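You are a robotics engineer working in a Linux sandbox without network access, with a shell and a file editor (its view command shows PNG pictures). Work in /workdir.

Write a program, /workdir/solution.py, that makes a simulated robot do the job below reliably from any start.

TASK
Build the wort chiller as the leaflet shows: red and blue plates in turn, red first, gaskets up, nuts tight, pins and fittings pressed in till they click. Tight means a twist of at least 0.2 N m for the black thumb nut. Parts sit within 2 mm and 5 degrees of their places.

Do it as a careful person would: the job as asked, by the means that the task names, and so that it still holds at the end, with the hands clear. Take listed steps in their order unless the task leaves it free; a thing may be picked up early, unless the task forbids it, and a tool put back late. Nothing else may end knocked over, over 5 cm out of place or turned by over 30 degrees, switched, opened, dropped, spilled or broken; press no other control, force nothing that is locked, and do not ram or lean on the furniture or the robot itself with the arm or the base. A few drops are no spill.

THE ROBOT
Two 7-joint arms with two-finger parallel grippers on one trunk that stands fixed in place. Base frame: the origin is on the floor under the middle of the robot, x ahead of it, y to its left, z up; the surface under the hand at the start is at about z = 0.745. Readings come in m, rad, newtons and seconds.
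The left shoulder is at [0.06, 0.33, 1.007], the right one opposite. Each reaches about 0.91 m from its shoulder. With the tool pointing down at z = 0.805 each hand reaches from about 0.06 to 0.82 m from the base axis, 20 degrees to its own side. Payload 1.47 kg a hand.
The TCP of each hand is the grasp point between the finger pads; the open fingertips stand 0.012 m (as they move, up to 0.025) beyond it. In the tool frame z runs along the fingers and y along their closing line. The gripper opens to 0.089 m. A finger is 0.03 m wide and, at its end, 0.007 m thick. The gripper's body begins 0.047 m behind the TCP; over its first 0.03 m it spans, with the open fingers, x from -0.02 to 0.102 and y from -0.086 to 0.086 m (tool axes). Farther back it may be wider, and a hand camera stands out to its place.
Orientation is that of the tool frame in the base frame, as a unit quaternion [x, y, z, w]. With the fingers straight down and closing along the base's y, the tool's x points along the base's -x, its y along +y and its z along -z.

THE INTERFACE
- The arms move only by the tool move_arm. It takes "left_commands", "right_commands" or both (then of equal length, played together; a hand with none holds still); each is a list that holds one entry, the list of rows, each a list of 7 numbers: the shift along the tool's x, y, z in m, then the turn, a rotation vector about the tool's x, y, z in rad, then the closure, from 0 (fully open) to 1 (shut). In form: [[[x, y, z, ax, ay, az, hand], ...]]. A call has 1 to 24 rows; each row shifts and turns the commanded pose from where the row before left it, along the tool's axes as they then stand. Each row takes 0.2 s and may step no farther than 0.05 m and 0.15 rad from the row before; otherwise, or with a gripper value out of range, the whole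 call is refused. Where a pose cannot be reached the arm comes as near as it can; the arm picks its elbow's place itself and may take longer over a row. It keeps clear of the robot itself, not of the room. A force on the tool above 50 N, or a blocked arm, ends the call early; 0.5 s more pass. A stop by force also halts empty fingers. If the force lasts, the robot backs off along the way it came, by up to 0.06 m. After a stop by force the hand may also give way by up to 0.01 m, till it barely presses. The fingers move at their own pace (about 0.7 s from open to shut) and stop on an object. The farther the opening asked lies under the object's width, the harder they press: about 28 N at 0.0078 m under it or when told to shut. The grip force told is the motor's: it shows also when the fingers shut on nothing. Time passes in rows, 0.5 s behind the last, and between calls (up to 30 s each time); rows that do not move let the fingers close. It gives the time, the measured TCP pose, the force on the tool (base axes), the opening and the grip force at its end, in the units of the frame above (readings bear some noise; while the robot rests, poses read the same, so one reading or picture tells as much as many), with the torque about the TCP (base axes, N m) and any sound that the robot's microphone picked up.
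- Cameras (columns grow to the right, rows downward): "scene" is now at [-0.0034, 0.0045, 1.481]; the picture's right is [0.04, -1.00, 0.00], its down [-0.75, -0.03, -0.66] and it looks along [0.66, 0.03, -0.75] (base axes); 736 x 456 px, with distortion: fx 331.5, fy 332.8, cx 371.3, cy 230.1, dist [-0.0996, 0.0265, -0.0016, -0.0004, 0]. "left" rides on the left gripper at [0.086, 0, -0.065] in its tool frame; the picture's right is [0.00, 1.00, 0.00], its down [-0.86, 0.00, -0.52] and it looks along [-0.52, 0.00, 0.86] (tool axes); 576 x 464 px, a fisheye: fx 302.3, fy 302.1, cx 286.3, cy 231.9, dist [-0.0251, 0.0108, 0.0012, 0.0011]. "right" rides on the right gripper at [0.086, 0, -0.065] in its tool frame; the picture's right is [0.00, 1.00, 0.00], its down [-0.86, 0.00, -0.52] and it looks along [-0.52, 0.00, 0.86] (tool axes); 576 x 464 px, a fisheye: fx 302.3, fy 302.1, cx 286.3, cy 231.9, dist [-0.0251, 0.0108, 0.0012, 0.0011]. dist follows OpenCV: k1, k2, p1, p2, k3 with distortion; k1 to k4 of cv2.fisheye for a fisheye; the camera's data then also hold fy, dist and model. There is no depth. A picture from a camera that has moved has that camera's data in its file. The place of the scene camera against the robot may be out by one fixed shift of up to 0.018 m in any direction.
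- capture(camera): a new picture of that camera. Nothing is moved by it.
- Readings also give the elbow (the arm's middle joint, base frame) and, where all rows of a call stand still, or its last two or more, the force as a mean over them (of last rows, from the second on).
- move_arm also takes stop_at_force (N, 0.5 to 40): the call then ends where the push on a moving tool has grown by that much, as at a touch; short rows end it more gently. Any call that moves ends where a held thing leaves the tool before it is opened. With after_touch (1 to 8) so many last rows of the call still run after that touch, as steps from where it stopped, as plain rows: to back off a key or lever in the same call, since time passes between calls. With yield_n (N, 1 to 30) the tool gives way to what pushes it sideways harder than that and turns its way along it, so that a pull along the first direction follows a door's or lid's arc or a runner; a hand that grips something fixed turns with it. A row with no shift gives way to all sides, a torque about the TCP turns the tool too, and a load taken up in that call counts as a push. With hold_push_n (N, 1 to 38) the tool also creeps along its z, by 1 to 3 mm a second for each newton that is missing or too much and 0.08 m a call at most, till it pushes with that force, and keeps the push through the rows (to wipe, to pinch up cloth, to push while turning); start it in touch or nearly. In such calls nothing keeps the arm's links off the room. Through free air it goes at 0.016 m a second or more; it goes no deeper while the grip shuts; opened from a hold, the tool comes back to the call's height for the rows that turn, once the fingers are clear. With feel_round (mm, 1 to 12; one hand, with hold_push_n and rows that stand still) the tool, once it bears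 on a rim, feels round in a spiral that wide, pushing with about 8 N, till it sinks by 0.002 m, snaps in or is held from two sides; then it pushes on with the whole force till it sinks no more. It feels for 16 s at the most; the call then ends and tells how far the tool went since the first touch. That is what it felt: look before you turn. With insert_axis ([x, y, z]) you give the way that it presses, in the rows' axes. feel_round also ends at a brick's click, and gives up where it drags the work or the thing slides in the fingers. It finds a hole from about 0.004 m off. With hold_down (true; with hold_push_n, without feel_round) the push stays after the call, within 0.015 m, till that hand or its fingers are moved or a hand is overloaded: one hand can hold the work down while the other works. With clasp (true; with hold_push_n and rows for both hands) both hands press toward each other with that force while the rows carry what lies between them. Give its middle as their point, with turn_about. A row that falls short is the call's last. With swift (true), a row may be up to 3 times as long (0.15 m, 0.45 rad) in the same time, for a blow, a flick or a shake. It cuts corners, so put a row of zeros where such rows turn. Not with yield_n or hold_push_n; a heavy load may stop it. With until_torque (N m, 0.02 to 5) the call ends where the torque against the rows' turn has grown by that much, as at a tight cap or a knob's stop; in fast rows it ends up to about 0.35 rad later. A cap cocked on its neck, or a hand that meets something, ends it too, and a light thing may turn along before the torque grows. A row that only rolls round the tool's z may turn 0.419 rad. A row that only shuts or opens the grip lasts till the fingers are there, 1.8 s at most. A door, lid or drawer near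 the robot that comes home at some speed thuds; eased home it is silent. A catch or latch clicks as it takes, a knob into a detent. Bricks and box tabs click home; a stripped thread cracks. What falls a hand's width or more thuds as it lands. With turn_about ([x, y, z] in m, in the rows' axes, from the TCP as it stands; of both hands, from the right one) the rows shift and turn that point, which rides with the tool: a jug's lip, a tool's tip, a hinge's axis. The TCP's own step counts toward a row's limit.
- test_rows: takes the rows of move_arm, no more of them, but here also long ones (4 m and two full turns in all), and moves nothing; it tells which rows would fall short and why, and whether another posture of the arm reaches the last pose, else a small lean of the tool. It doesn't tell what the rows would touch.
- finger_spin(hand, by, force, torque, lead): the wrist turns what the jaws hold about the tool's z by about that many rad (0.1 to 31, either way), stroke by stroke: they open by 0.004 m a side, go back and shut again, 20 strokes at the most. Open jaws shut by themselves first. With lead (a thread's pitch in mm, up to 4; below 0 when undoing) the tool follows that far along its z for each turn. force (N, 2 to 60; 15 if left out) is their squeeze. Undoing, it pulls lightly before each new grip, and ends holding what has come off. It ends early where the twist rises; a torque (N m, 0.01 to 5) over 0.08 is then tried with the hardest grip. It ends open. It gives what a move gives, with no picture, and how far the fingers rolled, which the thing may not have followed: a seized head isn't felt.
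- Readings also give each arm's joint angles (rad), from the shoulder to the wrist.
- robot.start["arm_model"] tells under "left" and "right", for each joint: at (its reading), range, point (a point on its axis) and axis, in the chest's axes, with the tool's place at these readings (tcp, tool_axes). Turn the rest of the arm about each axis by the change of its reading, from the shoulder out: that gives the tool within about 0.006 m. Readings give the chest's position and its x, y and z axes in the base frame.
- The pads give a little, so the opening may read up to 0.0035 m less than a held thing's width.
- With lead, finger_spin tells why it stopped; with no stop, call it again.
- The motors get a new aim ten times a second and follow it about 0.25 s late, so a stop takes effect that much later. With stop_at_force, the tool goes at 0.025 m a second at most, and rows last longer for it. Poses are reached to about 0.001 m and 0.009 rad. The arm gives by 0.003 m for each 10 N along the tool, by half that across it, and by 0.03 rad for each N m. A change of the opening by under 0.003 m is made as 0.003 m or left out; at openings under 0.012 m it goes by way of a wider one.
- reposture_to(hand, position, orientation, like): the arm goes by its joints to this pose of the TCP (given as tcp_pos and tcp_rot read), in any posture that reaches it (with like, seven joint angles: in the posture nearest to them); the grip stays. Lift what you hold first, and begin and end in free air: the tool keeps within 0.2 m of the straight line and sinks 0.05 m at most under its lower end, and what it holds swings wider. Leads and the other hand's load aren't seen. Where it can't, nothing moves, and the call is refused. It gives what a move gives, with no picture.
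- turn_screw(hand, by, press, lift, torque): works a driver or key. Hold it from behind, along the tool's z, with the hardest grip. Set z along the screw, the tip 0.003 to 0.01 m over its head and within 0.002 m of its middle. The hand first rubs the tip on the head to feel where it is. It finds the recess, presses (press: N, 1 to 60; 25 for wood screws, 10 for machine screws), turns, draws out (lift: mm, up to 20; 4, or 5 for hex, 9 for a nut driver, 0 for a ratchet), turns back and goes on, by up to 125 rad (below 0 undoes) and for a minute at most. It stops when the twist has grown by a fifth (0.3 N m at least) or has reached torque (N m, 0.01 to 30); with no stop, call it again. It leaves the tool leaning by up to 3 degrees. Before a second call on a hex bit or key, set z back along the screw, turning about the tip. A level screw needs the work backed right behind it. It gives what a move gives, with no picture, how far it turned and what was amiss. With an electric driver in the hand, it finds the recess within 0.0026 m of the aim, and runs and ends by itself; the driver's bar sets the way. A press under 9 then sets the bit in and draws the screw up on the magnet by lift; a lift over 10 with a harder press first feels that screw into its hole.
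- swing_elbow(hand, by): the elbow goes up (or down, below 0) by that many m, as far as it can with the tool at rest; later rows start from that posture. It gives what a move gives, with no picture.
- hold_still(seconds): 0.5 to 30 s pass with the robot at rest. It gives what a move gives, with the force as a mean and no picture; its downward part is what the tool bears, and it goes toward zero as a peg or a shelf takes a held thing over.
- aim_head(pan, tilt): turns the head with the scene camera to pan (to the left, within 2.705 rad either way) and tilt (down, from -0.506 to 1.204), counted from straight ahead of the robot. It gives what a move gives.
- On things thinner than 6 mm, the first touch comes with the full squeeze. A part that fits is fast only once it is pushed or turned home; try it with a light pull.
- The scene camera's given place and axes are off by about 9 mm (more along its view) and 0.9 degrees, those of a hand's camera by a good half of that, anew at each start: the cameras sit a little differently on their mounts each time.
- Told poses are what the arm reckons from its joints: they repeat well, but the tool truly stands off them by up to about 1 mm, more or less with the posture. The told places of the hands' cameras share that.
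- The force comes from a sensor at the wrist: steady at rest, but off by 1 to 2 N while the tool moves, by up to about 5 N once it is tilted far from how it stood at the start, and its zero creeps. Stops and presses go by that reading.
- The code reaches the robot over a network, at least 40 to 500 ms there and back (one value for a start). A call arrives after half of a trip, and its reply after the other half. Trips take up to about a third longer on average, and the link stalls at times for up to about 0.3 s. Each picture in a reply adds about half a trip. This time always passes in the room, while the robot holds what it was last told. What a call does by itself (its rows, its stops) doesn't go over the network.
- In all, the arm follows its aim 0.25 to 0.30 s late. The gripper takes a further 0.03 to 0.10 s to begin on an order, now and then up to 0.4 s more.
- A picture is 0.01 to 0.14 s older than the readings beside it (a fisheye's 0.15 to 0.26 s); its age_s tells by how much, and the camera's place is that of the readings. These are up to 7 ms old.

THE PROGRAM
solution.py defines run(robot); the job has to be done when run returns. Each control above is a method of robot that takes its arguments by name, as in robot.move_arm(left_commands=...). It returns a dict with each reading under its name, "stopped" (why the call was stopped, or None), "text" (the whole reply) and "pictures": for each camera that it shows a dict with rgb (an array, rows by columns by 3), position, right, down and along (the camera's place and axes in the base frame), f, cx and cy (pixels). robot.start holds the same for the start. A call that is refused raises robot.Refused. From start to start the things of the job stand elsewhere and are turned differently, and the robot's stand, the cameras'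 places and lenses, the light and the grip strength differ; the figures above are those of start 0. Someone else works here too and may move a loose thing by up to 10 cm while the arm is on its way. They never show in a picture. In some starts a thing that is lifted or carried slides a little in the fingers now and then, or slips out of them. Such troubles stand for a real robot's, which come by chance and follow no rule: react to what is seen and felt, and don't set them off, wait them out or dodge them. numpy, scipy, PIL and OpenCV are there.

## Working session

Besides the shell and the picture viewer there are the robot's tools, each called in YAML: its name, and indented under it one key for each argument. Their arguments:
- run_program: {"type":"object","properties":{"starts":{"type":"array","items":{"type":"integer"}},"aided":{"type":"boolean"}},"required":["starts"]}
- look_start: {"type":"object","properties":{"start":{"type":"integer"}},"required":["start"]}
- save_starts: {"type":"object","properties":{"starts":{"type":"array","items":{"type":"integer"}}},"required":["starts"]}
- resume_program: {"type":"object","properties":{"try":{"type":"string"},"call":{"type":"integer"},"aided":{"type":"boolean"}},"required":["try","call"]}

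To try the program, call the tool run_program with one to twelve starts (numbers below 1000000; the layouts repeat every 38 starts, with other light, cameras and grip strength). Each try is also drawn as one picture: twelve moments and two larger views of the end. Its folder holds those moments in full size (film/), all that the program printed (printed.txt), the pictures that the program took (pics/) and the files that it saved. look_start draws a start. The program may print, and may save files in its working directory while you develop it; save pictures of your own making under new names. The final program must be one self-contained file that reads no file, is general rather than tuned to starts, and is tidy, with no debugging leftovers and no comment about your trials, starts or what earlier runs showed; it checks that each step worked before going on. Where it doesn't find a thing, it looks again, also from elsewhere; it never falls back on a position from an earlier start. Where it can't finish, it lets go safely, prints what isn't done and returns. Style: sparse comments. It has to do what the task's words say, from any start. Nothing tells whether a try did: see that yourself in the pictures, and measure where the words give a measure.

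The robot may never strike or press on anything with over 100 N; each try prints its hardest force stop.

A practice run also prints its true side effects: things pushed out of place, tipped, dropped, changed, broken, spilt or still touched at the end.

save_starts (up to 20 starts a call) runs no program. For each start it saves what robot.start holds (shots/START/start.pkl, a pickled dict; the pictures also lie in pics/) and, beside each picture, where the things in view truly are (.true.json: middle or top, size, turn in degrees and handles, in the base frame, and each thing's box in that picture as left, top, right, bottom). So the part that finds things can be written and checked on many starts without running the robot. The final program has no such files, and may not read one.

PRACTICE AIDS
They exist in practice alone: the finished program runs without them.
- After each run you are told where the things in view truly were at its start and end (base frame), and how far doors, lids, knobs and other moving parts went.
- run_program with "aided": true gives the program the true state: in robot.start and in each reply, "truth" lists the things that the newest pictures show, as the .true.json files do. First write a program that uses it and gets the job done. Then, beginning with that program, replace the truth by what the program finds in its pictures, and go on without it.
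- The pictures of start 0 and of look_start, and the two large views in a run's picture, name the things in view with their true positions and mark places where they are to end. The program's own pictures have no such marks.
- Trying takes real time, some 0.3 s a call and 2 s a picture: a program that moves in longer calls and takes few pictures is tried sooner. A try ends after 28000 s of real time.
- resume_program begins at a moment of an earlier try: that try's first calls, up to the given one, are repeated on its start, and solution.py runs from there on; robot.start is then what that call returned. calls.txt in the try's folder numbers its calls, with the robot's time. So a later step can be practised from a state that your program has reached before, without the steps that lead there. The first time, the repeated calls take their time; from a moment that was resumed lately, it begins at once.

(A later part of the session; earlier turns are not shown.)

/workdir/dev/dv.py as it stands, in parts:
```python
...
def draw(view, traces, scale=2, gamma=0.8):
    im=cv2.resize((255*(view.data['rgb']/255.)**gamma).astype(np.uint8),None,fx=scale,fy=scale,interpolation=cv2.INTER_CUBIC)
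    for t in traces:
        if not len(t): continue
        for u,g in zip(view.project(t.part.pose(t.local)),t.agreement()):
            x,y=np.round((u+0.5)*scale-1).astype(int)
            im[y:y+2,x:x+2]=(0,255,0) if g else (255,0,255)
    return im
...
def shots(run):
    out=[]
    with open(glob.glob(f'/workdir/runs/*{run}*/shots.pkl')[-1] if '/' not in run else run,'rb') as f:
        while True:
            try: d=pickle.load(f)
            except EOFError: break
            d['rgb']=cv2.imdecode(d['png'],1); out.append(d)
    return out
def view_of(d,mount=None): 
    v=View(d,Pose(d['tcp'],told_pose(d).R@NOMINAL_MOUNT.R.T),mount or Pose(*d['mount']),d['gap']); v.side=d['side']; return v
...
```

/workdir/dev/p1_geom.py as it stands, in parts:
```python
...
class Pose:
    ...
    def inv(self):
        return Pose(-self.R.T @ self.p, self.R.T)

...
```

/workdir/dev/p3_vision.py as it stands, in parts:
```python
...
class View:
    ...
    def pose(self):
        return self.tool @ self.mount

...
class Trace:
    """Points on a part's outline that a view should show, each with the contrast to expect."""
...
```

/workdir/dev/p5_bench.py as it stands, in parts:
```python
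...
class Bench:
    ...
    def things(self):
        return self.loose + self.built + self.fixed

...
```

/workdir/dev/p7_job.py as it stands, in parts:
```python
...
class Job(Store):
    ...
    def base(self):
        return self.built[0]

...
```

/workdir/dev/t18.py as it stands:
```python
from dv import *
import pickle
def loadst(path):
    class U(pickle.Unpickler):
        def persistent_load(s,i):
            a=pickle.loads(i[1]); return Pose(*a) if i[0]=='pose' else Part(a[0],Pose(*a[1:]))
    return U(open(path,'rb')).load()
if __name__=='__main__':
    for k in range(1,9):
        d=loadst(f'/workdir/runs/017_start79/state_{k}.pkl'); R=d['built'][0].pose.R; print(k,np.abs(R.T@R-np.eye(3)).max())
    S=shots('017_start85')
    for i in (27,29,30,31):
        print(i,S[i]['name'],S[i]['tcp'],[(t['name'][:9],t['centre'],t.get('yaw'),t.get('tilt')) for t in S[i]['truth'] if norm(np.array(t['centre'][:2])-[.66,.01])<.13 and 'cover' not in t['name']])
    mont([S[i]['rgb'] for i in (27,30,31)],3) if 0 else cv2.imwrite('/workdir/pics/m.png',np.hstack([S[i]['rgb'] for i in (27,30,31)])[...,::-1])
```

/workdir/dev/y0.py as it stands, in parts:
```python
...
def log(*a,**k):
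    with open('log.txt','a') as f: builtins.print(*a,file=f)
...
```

View /workdir/runs/018_start132/film.png

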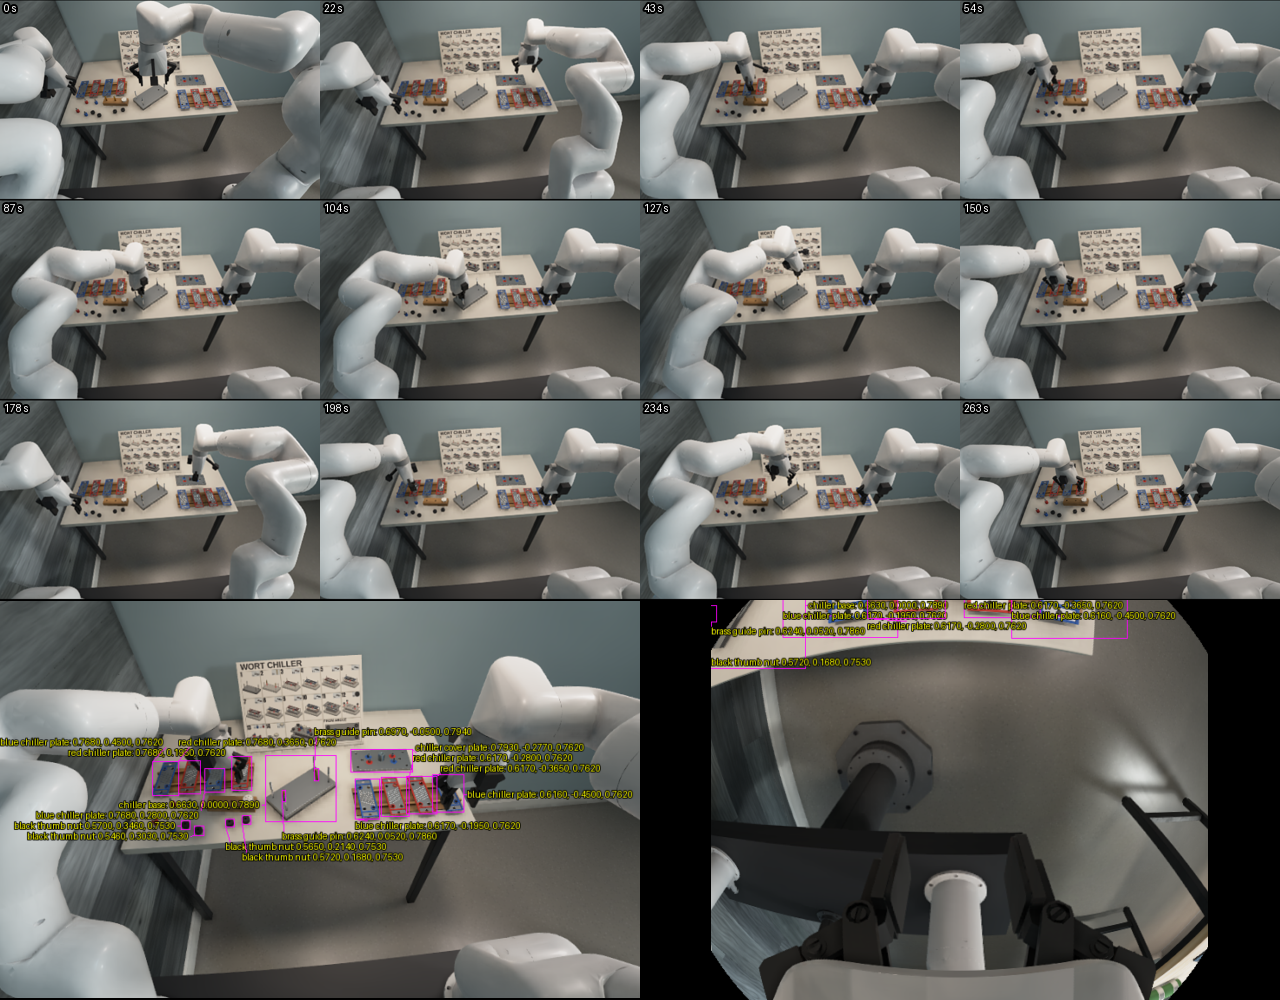

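```bash
cd /workdir/runs; sed -n '/== 4 plate/,/== 6 plate/p' 018_start143/log.txt | cut -c1-150 | grep -v "v\[3[01]\]" | tail -42; cd ../dev; cat > t22.py <<'EOF'
from t18 import *
run=sys.argv[1]; k=int(sys.argv[2]); S=shots(run); d=loadst(f'/workdir/runs/{run}/state_{k}.pkl'); things=d['built']; base=things[0]; pins=[p for p in things if p.kind=='pin']
idx=[i for i,s in enumerate(S) if s['name'].startswith(f'{k-1} ')][-1:]+[i for i,s in enumerate(S) if s['name'].startswith(f'{k} ')][2:]
ims=[]
for i in idx[:1]+idx[2:3]+idx[-2:]:
    v=view_of(S[i]); ims.append(draw(v,[Trace(v,p,things) for p in pins+[base]],2)[60:860,300:850])
cv2.imwrite('/workdir/pics/m.png',np.hstack(ims)[...,::-1]); print(idx,[(base.pose.inv()(p.pose((0,0,.056)))*1e3).round(1) for p in pins])
EOF
python t22.py 018_start143 5
```

```text
== 5 plate 3 call 165 t 220
   plan left red plate [0.7631 0.1261 0.7597] lean 8 cant 0
   fit red plate v[32] q0.99 p[0.7632 0.1258 0.7601] d[ 0.1 -0.3 -0.3] dyaw0.0 tilt0.1
   take True gap 51.9 F[-0.1  0.3 -1.2]
   fit red plate v[33] q0.94 p[0.59   0.0265 0.8555] d[-0.   0.   0.1] dyaw0.1 tilt0.2
   fit base v[33] q0.83 p[0.5911 0.0029 0.7446] d[ 0.4  0.8 -0.4] dyaw0.1 tilt0.1
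   fit pin v[33] q0.00 p[0.5893 0.0679 0.7566] d[ 0. -0.  0.] dyaw0.0 tilt1.3
   fit pin v[33] q0.35 p[ 0.5928 -0.0627  0.7564] d[-0.1 -0.1  0. ] dyaw-0.0 tilt6.4
   fit red plate v[34] q0.97 p[ 0.5919 -0.0332  0.8201] d[-0.  -0.1  0.2] dyaw0.0 tilt0.2
   fit base v[34] q0.88 p[0.5914 0.0028 0.7448] d[ 0.2 -0.1 -0.2] dyaw-0.3 tilt0.0
   fit pin v[34] q1.00 p[0.5899 0.0677 0.7568] d[ 0.1 -0.1  0. ] dyaw0.0 tilt1.3
   fit pin v[34] q0.00 p[ 0.5928 -0.0628  0.7567] d[0. 0. 0.] dyaw0.0 tilt5.7
   settle: (0.1,0.7,2) (-0.0,0.6,2) (-0.0,-0.7,2) (0.4,-0.6,2) (0.2,-0.2,-0) (0.2,0.2,2)
   #191 move_arm >> stopped in row 5 (left hand): FORCE
   lower 3: left 35.3 F[0.1 0.5 0.5] gap 51.9
   fit red plate v[35] q0.96 p[ 0.5922 -0.0325  0.8206] d[-0. -0.  0.] dyaw-0.0 tilt0.4
   fit base v[35] q0.88 p[0.5917 0.0027 0.7447] d[ 0.3 -0.  -0.3] dyaw0.0 tilt0.0
   fit pin v[35] q1.00 p[0.5902 0.0677 0.7568] d[-0.  0. -0.] dyaw-0.0 tilt1.2
   fit pin v[35] q0.00 p[ 0.5931 -0.0628  0.7567] d[-0. -0. -0.] dyaw0.0 tilt5.7
   settle: (-0.7,-0.7,-3) (-0.5,-0.6,-3) (0.8,-0.4,-3) (0.6,-0.5,-3) (-0.6,0.8,-3) (-0.5,0.6,-3) (0.8,-0.7,-3)
   #204 move_arm >> stopped in row 5 (left hand): FORCE
   lower 3: left 36.2 F[-0.1  0.3  1.2] gap 51.9
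   fit red plate v[36] q0.97 p[ 0.5922 -0.0332  0.82  ] d[-0.  0. -0.] dyaw0.0 tilt0.4
   fit base v[36] q0.88 p[0.5914 0.0028 0.7447] d[-0.3  0.1 -0.3] dyaw-0.0 tilt0.0
   fit pin v[36] q1.00 p[0.5899 0.0678 0.7567] d[-0.  0. -0.] dyaw-0.0 tilt1.2
   fit pin v[36] q0.00 p[ 0.5928 -0.0627  0.7566] d[ 0.  0. -0.] dyaw0.0 tilt5.7
   settle: (0.4,0.4,3) (0.3,0.6,3) (0.3,0.5,3) (0.3,0.5,3) (0.3,-0.7,3) (0.3,-0.6,3) (-0.9,-0.4,-5)
   #217 move_arm >> stopped in row 5 (left hand): FORCE
   lower 3: left 36.2 F[0.2 0.4 0.9] gap 51.9
   fit red plate v[37] q0.96 p[ 0.5924 -0.0333  0.8195] d[-0. -0.  0.] dyaw-0.0 tilt0.3
   fit base v[37] q0.88 p[0.5915 0.0026 0.7447] d[ 0.1 -0.2 -0.3] dyaw0.0 tilt0.0
   fit pin v[37] q1.00 p[0.59   0.0677 0.7567] d[ 0.1  0.  -0. ] dyaw0.0 tilt0.4
   fit pin v[37] q0.00 p[ 0.593  -0.0629  0.7566] d[ 0.  0. -0.] dyaw0.0 tilt5.7
   settle: (-0.9,0.5,1) (-0.8,0.7,1) (0.3,-0.4,1) (0.4,-0.3,1) (0.4,-0.3,1) (0.4,-0.3,1) (0.3,-0.3,1)
   lower 3: left 30.2 F[-0.2  0.4 -0.3] gap 51.9
   #231 move_arm >> stopped in row 1 (left hand): FORCE
   release: off [1.  0.6 0.8] F[-0.2  0.5  0.6]
   fit red plate v[38] q0.97 p[0.592  0.0029 0.7781] d[0.5 0.3 0.4] dyaw0.2 tilt0.3
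   fit base v[38] q0.85 p[0.5911 0.0026 0.7444] d[-0.4 -0.  -0.6] dyaw-0.2 tilt0.0
   fit pin v[38] q1.00 p[0.5899 0.0677 0.7565] d[-0.  0. -0.] dyaw-0.0 tilt0.4
   fit pin v[38] q0.33 p[ 0.5923 -0.063   0.7563] d[ 0.  -0.1  0. ] dyaw0.0 tilt6.3
== 6 plate 4 call 235 t 305
[30, 33, 34, 35, 36, 37, 38] [array([65. , -1.2, 68. ]), array([-60.1,  -1. ,  67.7])]
```

View /workdir/pics/m.png

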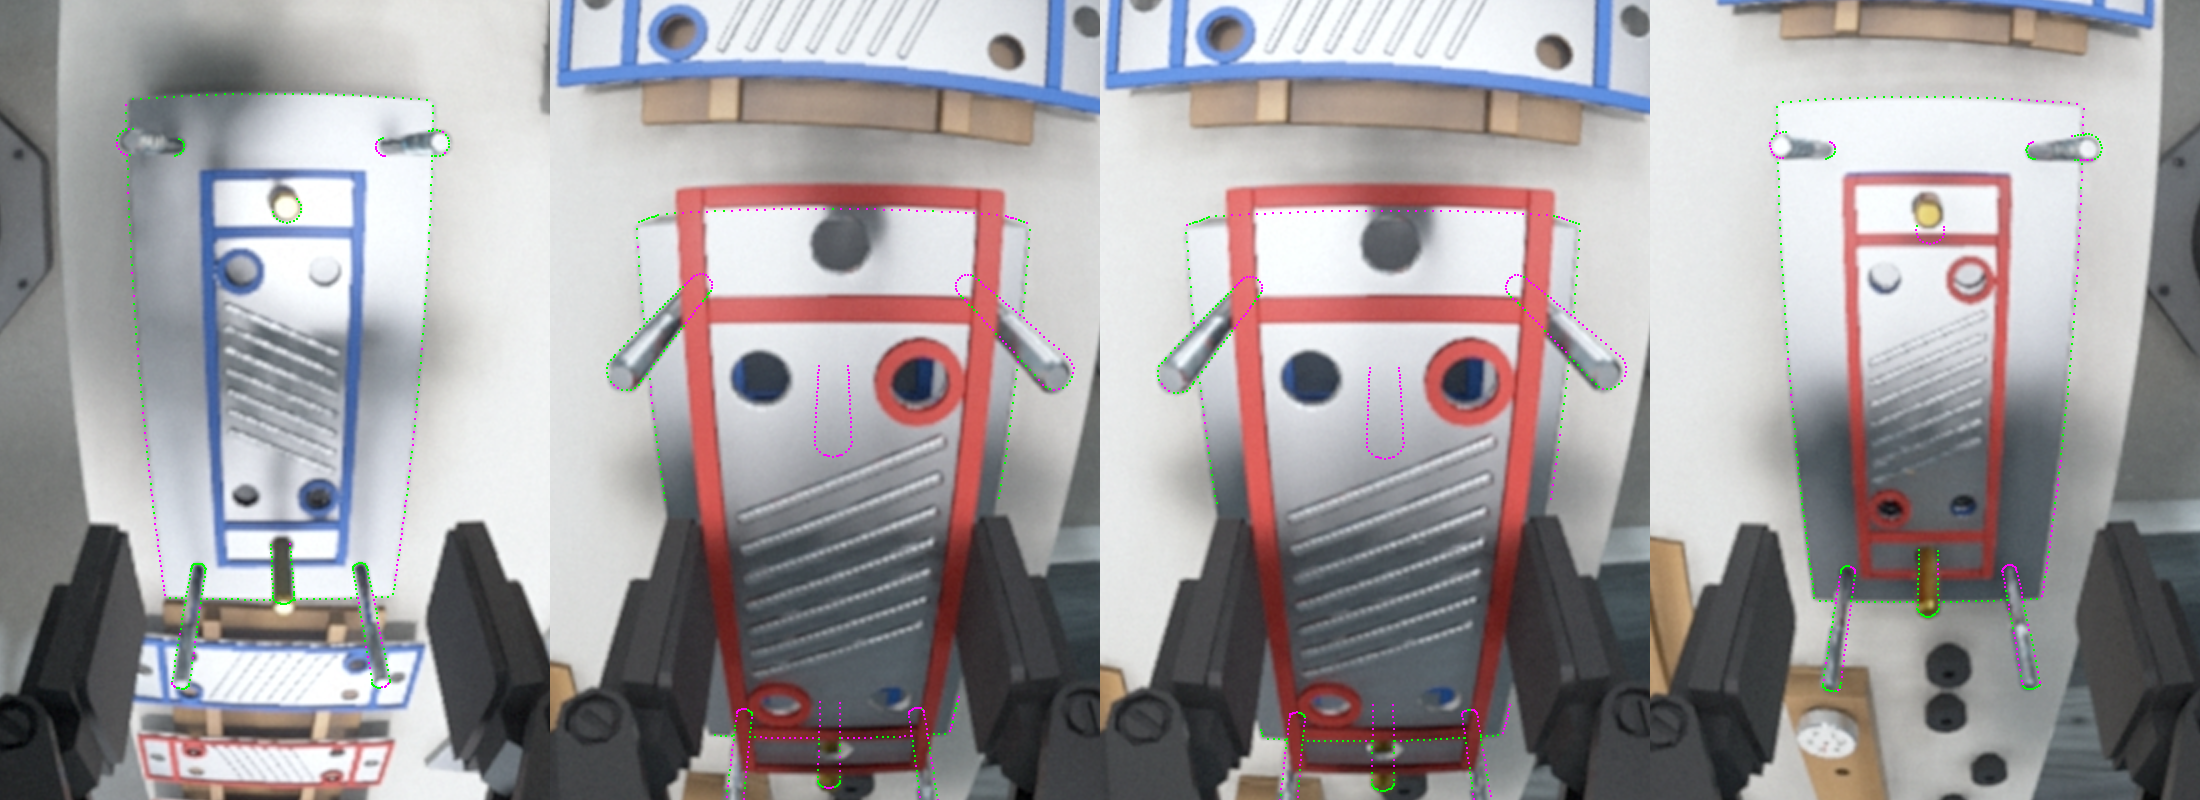

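```bash
cd /workdir/dev; cat > t23.py <<'EOF'
import re,glob,numpy as np,sys
A=[];first=[];Y=[]
for f in glob.glob(f'/workdir/runs/{sys.argv[1]}_*/log.txt'):
    for l in open(f):
        if 'settle:' in l:
            e=np.array([[float(x) for x in m.split(',')] for m in re.findall(r'\(([^)]*)\)',l)])
            first.append(e[1]); 
            for k in range(1,len(e)-2,2): A.append((e[k,:2],e[k+2,:2])); Y.append((e[k,2],e[k+2,2]))
a=np.array([x for x,y in A]).ravel(); b=np.array([y for x,y in A]).ravel(); first=np.array(first)
print('n',len(A),'slope',a@b/(a@a),'resid',np.std(b-a*(a@b/(a@a))),'before',a.std(),'after',b.std()); print('first mean',first.mean(0),'sd',first.std(0),'max',np.abs(first).max(0))
EOF
python t23.py 018; grep -h "fit pin" ../runs/018_start1{14,23,43}/log.txt | awk '{q=substr($4,2); t=substr($NF,5); if(q>0.58) printf "%s ",t}' | fold -w 200
```

```text
n 61 slope -0.2471482889733841 resid 0.44036542932380945 before 0.46388228867668274 after 0.45555191401036366
first mean [-0.0173913   0.00869565  0.33333333] sd [0.30784738 0.38021319 2.53478219] max [0.8 1.1 7. ]
0.1 0.2 0.6 0.2 1.4 0.1 0.1 0.2 1.6 0.0 1.4 0.2 1.3 1.1 1.1 1.0 1.6 1.4 1.4 0.6 1.8 1.6 1.8 1.8 2.2 1.6 1.8 2.0 1.7 2.4 2.5 1.5 1.3 2.8 2.6 1.3 1.3 2.9 2.4 1.2 2.0 1.9 2.0 2.0 1.3 2.3 1.5 0.1 0.1 0.4 
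0.2 1.0 0.1 0.1 0.3 1.2 0.2 0.9 1.0 1.1 0.7 1.4 1.5 1.3 1.2 0.9 1.4 0.7 1.1 0.9 1.7 1.0 1.3 0.8 0.3 1.2 1.6 0.3 0.5 2.2 2.0 1.2 1.4 1.7 1.8 1.2 1.2 2.4 1.8 1.4 2.1 2.6 1.8 1.9 0.1 0.1 0.4 0.2 1.3 0.1 
0.1 0.4 0.9 0.0 0.7 1.3 1.5 1.3 1.1 1.9 0.8 2.0 1.3 5.7 1.3 1.2 1.2 0.4 0.4 0.6 4.4 1.3 7.2 1.7 1.3 0.9 0.9 1.4 5.1 2.1 1.6 1.2 2.0 2.3 1.5 1.2 2.1 2.6 2.2 2.3 2.1 2.4 1.4 2.4 1.7 2.1 1.4 1.5 
```

```bash
cd /workdir/dev; ls -la; wc -l p*.py y*.py; cat build.sh
```

```text
total 40284
drwxr-xr-x 2 agent agent     4096 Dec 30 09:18 .
drwxr-xr-x 8 agent agent     4096 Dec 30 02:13 ..
-rw-r--r-- 1 agent agent 40929036 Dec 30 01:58 S4.pkl
-rw-r--r-- 1 agent agent     2569 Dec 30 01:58 ba.py
-rwxr-xr-x 1 agent agent      346 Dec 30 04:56 build.sh
-rw-r--r-- 1 agent agent     2623 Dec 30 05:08 cal14.pkl
-rw-r--r-- 1 agent agent     3872 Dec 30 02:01 calib_test.py
-rw-r--r-- 1 agent agent     2262 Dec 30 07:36 dry.py
-rw-r--r-- 1 agent agent     4608 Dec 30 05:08 dv.py
-rw-r--r-- 1 agent agent      452 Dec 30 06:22 ed.py
-rw-r--r-- 1 agent agent     1496 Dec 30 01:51 exp1.py
-rw-r--r-- 1 agent agent     2943 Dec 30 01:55 exp2.py
-rw-r--r-- 1 agent agent     3213 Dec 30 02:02 exp3.py
-rw-r--r-- 1 agent agent     1349 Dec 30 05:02 fake.py
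-rw-r--r-- 1 agent agent     2167 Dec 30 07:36 fit38.pkl
-rw-r--r-- 1 agent agent     2715 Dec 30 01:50 lib0.py
-rw-r--r-- 1 agent agent     3851 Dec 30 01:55 lib1.py
-rw-r--r-- 1 agent agent     1792 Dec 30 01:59 mont.py
-rw-r--r-- 1 agent agent      457 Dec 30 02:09 mount0.pkl
-rw-r--r-- 1 agent agent     1752 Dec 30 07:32 p1_geom.py
-rw-r--r-- 1 agent agent     8020 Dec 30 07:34 p2_model.py
-rw-r--r-- 1 agent agent    12535 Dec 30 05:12 p3_vision.py
-rw-r--r-- 1 agent agent     4772 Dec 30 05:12 p3b_search.py
-rw-r--r-- 1 agent agent     7914 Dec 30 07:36 p4_motion.py
-rw-r--r-- 1 agent agent     4878 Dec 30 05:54 p5_bench.py
-rw-r--r-- 1 agent agent     6972 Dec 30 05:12 p6_stock.py
-rw-r--r-- 1 agent agent    19165 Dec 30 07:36 p7_job.py
-rw-r--r-- 1 agent agent      458 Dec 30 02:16 sh.py
-rw-r--r-- 1 agent agent      736 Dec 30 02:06 t1.py
-rw-r--r-- 1 agent agent     1627 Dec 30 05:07 t10.py
-rw-r--r-- 1 agent agent      767 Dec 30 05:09 t11.py
-rw-r--r-- 1 agent agent     2419 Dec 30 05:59 t12.py
-rw-r--r-- 1 agent agent     1238 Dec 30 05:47 t13.py
-rw-r--r-- 1 agent agent      574 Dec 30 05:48 t14.py
-rw-r--r-- 1 agent agent      719 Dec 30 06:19 t15.py
-rw-r--r-- 1 agent agent      325 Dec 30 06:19 t16.py
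-rw-r--r-- 1 agent agent     1437 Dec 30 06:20 t17.py
-rw-r--r-- 1 agent agent      822 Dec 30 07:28 t18.py
-rw-r--r-- 1 agent agent      571 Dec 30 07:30 t19.py
-rw-r--r-- 1 agent agent     2531 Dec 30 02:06 t2.py
-rw-r--r-- 1 agent agent     1307 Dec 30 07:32 t20.py
-rw-r--r-- 1 agent agent     1044 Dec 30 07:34 t21.py
-rw-r--r-- 1 agent agent      613 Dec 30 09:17 t22.py
-rw-r--r-- 1 agent agent      671 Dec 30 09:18 t23.py
-rw-r--r-- 1 agent agent     1289 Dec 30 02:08 t3.py
-rw-r--r-- 1 agent agent     3516 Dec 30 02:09 t4.py
-rw-r--r-- 1 agent agent      398 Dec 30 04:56 t5.py
-rw-r--r-- 1 agent agent      866 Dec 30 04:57 t6.py
-rw-r--r-- 1 agent agent      565 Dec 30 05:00 t7.py
-rw-r--r-- 1 agent agent     1328 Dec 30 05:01 t8.py
-rw-r--r-- 1 agent agent      396 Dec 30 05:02 t9.py
-rw-r--r-- 1 agent agent     6359 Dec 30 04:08 x0.py
-rw-r--r-- 1 agent agent     2333 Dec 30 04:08 x10.py
-rw-r--r-- 1 agent agent     2001 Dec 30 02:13 x4.py
-rw-r--r-- 1 agent agent     2980 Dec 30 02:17 x5.py
-rw-r--r-- 1 agent agent     3249 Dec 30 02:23 x6.py
-rw-r--r-- 1 agent agent     2827 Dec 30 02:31 x7.py
-rw-r--r-- 1 agent agent      524 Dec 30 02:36 x8.py
-rw-r--r-- 1 agent agent      805 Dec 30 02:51 x9.py
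-rw-r--r-- 1 agent agent     1520 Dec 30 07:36 y0.py
-rw-r--r-- 1 agent agent      391 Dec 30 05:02 y1.py
-rw-r--r-- 1 agent agent     3756 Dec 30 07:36 y2.py
-rw-r--r-- 1 agent agent      369 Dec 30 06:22 y3.py
-rw-r--r-- 1 agent agent      560 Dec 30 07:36 y4.py
   73 p1_geom.py
  181 p2_model.py
  242 p3_vision.py
   97 p3b_search.py
  168 p4_motion.py
  105 p5_bench.py
  138 p6_stock.py
  377 p7_job.py
   27 y0.py
    7 y1.py
   63 y2.py
    8 y3.py
   17 y4.py
 1503 total
#!/bin/bash
# build.sh [extra files]: solution.py = p*_*.py (+ extras)
cd /workdir/dev
python - "$@" <<'PY'
import glob,sys
fs=sorted(glob.glob('p[0-9]*.py'))+sys.argv[1:]
open('/workdir/solution.py','w').write('\n\n\n'.join(open(f).read().strip('\n') for f in fs)+'\n')
PY
python -m py_compile /workdir/solution.py && wc -l /workdir/solution.py
```

```bash
cd /workdir/dev; cat p1_geom.py p2_model.py
```

```text
"""Builds the wort chiller: guide pins, eight plates, cover, four nuts, four fittings, thermometer."""
from copy import copy
from functools import cache, partial
from itertools import product

import cv2
import numpy as np
from scipy.spatial.transform import Rotation

MM = 0.001
PI = np.pi
UP = np.array([0., 0., 1.])


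def wrap(a, period=2 * PI):
    return (a + period / 2) % period - period / 2


def norm(v):
    return np.linalg.norm(v, axis=-1)


def unit(v):
    return v / (norm(v)[..., None] + 1e-12)


def exp_rot(v):
    return cv2.Rodrigues(np.asarray(v, float))[0]


def log_rot(R):
    return Rotation.from_matrix(R).as_rotvec()


class Pose:
    def __init__(self, p=(0, 0, 0), R=None):
        self.p = np.array(p, float)
        self.R = np.eye(3) if R is None else np.array(R, float)

    def __matmul__(self, other):
        R = self.R @ other.R
        return Pose(self(other.p), 1.5 * R - 0.5 * R @ R.T @ R)  # keeps the axes square

    def __call__(self, points):
        return np.asarray(points, float) @ self.R.T + self.p

    def inv(self):
        return Pose(-self.R.T @ self.p, self.R.T)

    def shifted(self, d):
        return Pose(self.p + d, self.R)

    def raised(self, dz):
        return self.shifted(UP * dz)

    @property
    def yaw(self):
        return np.arctan2(self.R[1, 0] - self.R[0, 1], self.R[0, 0] + self.R[1, 1])

    @property
    def tilt(self):
        return np.arccos(np.clip(self.R[2, 2], -1, 1))


def flat(x, y, z, yaw=0.):
    return Pose((x, y, z), exp_rot(UP * yaw))


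def pointing(azimuth, lean=0.):
    """Tool axes: fingers down, the camera toward azimuth, the fingertips leaning the same way."""
    return exp_rot(UP * azimuth) @ exp_rot([0, -lean, 0]) @ np.diag([1., -1., -1.])


# ---------------------------------------------------------------- the parts, as boxes and cylinders

NONE, STEEL, CHROME, HOLE, WOOD, WHITE, BLACK, BRASS, RED, BLUE, HAND = range(11)

PIN_X, STUD_X, STUD_Y, PORT_X, PORT_Y = 65 * MM, 83 * MM, 34 * MM, 42 * MM, 13.5 * MM
BASE_H, STUD_TOP, PLATE_H, RACK_H, COVER_H, BOSS_TOP = 24 * MM, 89 * MM, 4.5 * MM, 15 * MM, 8 * MM, 34 * MM
PIN_L, NUT_H, FITTING_H, HOLDER_H, HOLDER_PITCH = 56 * MM, 16 * MM, 21 * MM, 24 * MM, 55 * MM
FULL_GAP, TABLE_Z = 0.0889, 0.745
CORNERS = [(1, 1), (-1, -1), (1, -1), (-1, 1)]


class Solid:
    """An upright box or cylinder, given in mm; traced solids lend their edges to the fits."""

    def __init__(self, material, x, y, z0, z1, half_x, half_y=None, traced=True):
        self.material, self.traced, self.round = material, traced, half_y is None
        self.centre = np.array([x, y, (z0 + z1) / 2]) * MM
        self.half = np.array([half_x, half_x if self.round else half_y, (z1 - z0) / 2]) * MM

    def hit(self, origin, rays):
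        o = origin - self.centre
        rays = np.where(np.abs(rays) < 1e-9, 1e-9, rays)
        a, b = (-self.half - o) / rays, (self.half - o) / rays
        near, far = np.minimum(a, b).max(1), np.maximum(a, b).min(1)
        if self.round:
            aa, bb = (rays[:, :2] ** 2).sum(1), rays[:, :2] @ o[:2]
            disc = bb ** 2 - aa * (o[:2] @ o[:2] - self.half[0] ** 2)
            root = np.sqrt(np.maximum(disc, 0))
            near = np.where(disc > 0, np.maximum(near, (-bb - root) / aa), np.inf)
            far = np.minimum(far, (-bb + root) / aa)
        return np.where((near < far) & (near > 0), near, np.inf)

    def edges(self, eye, step):
        points, tangents = [], []

        def line(middle, axis):
            n = int(2 * self.half[axis] / step)
            s = (np.arange(n) - (n - 1) / 2) * step
            points.append(middle + np.outer(s, np.eye(3)[axis]))
            tangents.append(np.tile(np.eye(3)[axis], (n, 1)))

        r, h = self.half[0], self.half[2]
        if self.round:
            a = np.linspace(0, 2 * PI, 4 * max(6, int(PI * r / step / 2)), endpoint=False)
            for z in (h, -h) if h > 0.3 * MM else (h,):
                points.append(np.c_[r * np.cos(a), r * np.sin(a), np.full(len(a), z)])
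                tangents.append(np.c_[-np.sin(a), np.cos(a), 0 * a])
            e = eye - self.centre
            if norm(e[:2]) > r:
                for a in np.arctan2(e[1], e[0]) + np.arccos(r / norm(e[:2])) * np.array([1, -1]):
                    line(r * np.array([np.cos(a), np.sin(a), 0]), 2)
        else:
            for axis in range(3):
                for signs in CORNERS:
                    line(self.half * np.insert(signs, axis, 0), axis)
        return np.vstack(points) + self.centre, np.vstack(tangents)

    def distance(self, points):
        d = np.abs(points - self.centre) - self.half
        if self.round:
            d = np.c_[norm((points - self.centre)[:, :2]) - self.half[0], d[:, 2]]
        return norm(np.maximum(d, 0)) + np.minimum(d.max(1), 0)


def hole(x, y, z, radius, traced=True):
    return Solid(HOLE, x, y, z - 0.05, z + 0.05, radius, traced=traced)


def plate_shape(colour):
    s = 1 if colour == BLUE else -1
    shape = [Solid(STEEL, 0, 0, 0, 3.4, 75, 26, traced=False)]
    for k in (1, -1):
        shape += [Solid(colour, 0, 23.85 * k, 3.4, 4, 74.7, 1.95), Solid(colour, 73.3 * k, 0, 3.4, 4, 1.5, 22.5),
                  Solid(colour, 54.8 * k, 0, 3.4, 4, 1.9, 22.5), Solid(colour, 42 * k, 13.5 * k * s, 3.4, 4, 7.4),
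                  hole(42 * k, 13.5 * k * s, 4, 5.5, traced=False)]
    return shape


def base_shape():
    return ([Solid(STEEL, 0, 0, 0, 24, 100, 50), hole(65, 0, 24, 4.25), hole(-65, 0, 24, 4.25)]
            + [Solid(WHITE, 83 * i, 34 * j, 24, 88, 3) for i, j in CORNERS])


def cover_shape():
    shape = [Solid(STEEL, 0, 0, 0, 8, 100, 50), Solid(STEEL, 0, 0, 8, 34, 11), hole(0, 0, 34, 4),
             hole(65, 0, 8, 5.1), hole(-65, 0, 8, 5.1)]
    for i, j in CORNERS:
        shape += [hole(83 * i, 34 * j, 8, 4.2), Solid(RED if i == j else BLUE, 42 * i, 13.5 * j, 8, 8.3, 11.2),
                  Solid(HAND, 42 * i, 13.5 * j, 8, 20, 5.6, traced=False)]
    return shape


def fitting_shape(colour):
    return [Solid(colour, 0, 0, 0, 20, 9), Solid(CHROME, 0, 0, 20, 33.5, 4.4), hole(0, 0, 33.5, 2.6)]


SHAPES = {
    'red plate': plate_shape(RED), 'blue plate': plate_shape(BLUE), 'base': base_shape(), 'cover': cover_shape(),
    'red fitting': fitting_shape(RED), 'blue fitting': fitting_shape(BLUE),
    'pin': [Solid(BRASS, 0, 0, 1.3, 54.7, 3.65), Solid(BRASS, 0, 0, 0.2, 55.8, 2.9)],
    'nut': [Solid(BLACK, 0, 0, 5, 16, 11.8), Solid(BLACK, 0, 0, 0, 5, 8), hole(0, 0, 16, 3.1)],
    'thermometer': [Solid(STEEL, 0, 0, 0, 10.2, 15.5), Solid(WHITE, 0, 0, 10.2, 10.4, 15), Solid(STEEL, 0, 0, -24.5, 0, 3)],
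    'holder': [Solid(WOOD, 0, 0, 0, 24, 75, 22), Solid(WHITE, 55, 0, 24, 24.1, 15, traced=False)],
    'rest': [Solid(WOOD, 0, 0, -15, -3, 56, 62)],
    'table': [Solid(WHITE, 0, 0, -25, 0, 300, 520)],
}


def fingertip(gap):
    """How far the fingertips stand beyond the TCP at this opening."""
    return np.sqrt(0.055 ** 2 - (gap / 2 - 0.009) ** 2) - 0.030


def hand_shape(gap):
    y, z = gap / 2 / MM, fingertip(gap) / MM
    shape = [Solid(HAND, 0, 0, -90, -46, 25, 90, traced=False)]
    for k in (1, -1):
        shape += [Solid(HAND, 0, k * (y + 4), z - 45, z + 1, 16.5, 5, traced=False),
                  Solid(HAND, 0, k * (y + 20), z - 70, z - 30, 20, 20, traced=False)]
    return shape


def finger_shape(gap):
    y, z = gap / 2 / MM, fingertip(gap) / MM
    shape = []
    for k in (1, -1):
        shape += [Solid(BLACK, 0, k * (y + 4.45), z - 36, z - 3, 16, 2.45),
                  Solid(BLACK, 0, k * (y + 4.45), z - 36, z - 1.7, 15, 2.45),
                  Solid(BLACK, 0, k * (y + 0.65), z - 36, z - 2.2, 13.6, 1),
                  Solid(HAND, 0, k * (y + 20), z - 70, z - 30, 22, 21, traced=False),
                  Solid(HAND, 0, k * (y + 10), z - 40, z - 9, 9, 3, traced=False)]
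    return shape


def hand_envelope(gap):
    y, z = gap / 2 / MM, fingertip(gap) / MM
    shape = [Solid(HAND, 83, 0, -110, -47, 19, 19), Solid(HAND, 0, 0, -130, -75, 40, 55)]
    for k in (1, -1):
        shape += [Solid(HAND, 0, k * (y + 3.5), z - 36, z, 16, 3.5), Solid(HAND, 0, k * (y + 10), z - 40, z - 9, 8, 3),
                  Solid(HAND, 0, k * (y + 16), z - 46, z - 32, 18, 10), Solid(HAND, 0, k * (y + 17), z - 58, z - 46, 20, 17),
                  Solid(HAND, 0, k * (y + 21), z - 90, z - 58, 20, 21)]
    return shape


def skin(shape, step):
    """Points on the faces of the solids' boxes."""
    points = []
    for solid in shape:
        g = np.stack(np.meshgrid(*(np.linspace(-1, 1, int(2 * h / step) + 2) for h in solid.half)), -1).reshape(-1, 3)
        points.append(g[np.abs(g).max(1) == 1] * solid.half + solid.centre)
    return np.vstack(points)


@cache
def hand_points(millimetres, step=6 * MM):
    return skin(hand_envelope(millimetres * MM), step)


class Part:
    def __init__(self, kind, pose, shape=None):
        self.kind, self.pose, self.shape = kind, pose, shape or SHAPES[kind]
        self.radius = max(norm(np.abs(s.centre) + s.half) for s in self.shape)

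    def distance(self, points):
        local = self.pose.inv()(points)
        return np.min([s.distance(local) for s in self.shape], axis=0)


def cast(eye, rays, parts):
    """Depth and material of what each ray meets first."""
    depth, material = np.full(len(rays), np.inf), np.zeros(len(rays), int)
    for part in parts:
        origin, local = part.pose.inv()(eye), rays @ part.pose.R
        close = np.flatnonzero(origin @ origin - (local @ origin) ** 2 < part.radius ** 2)
        for solid in part.shape if len(close) else ():
            t = solid.hit(origin, local[close])
            first = t < depth[close]
            depth[close[first]], material[close[first]] = t[first], solid.material
    return depth, material
```

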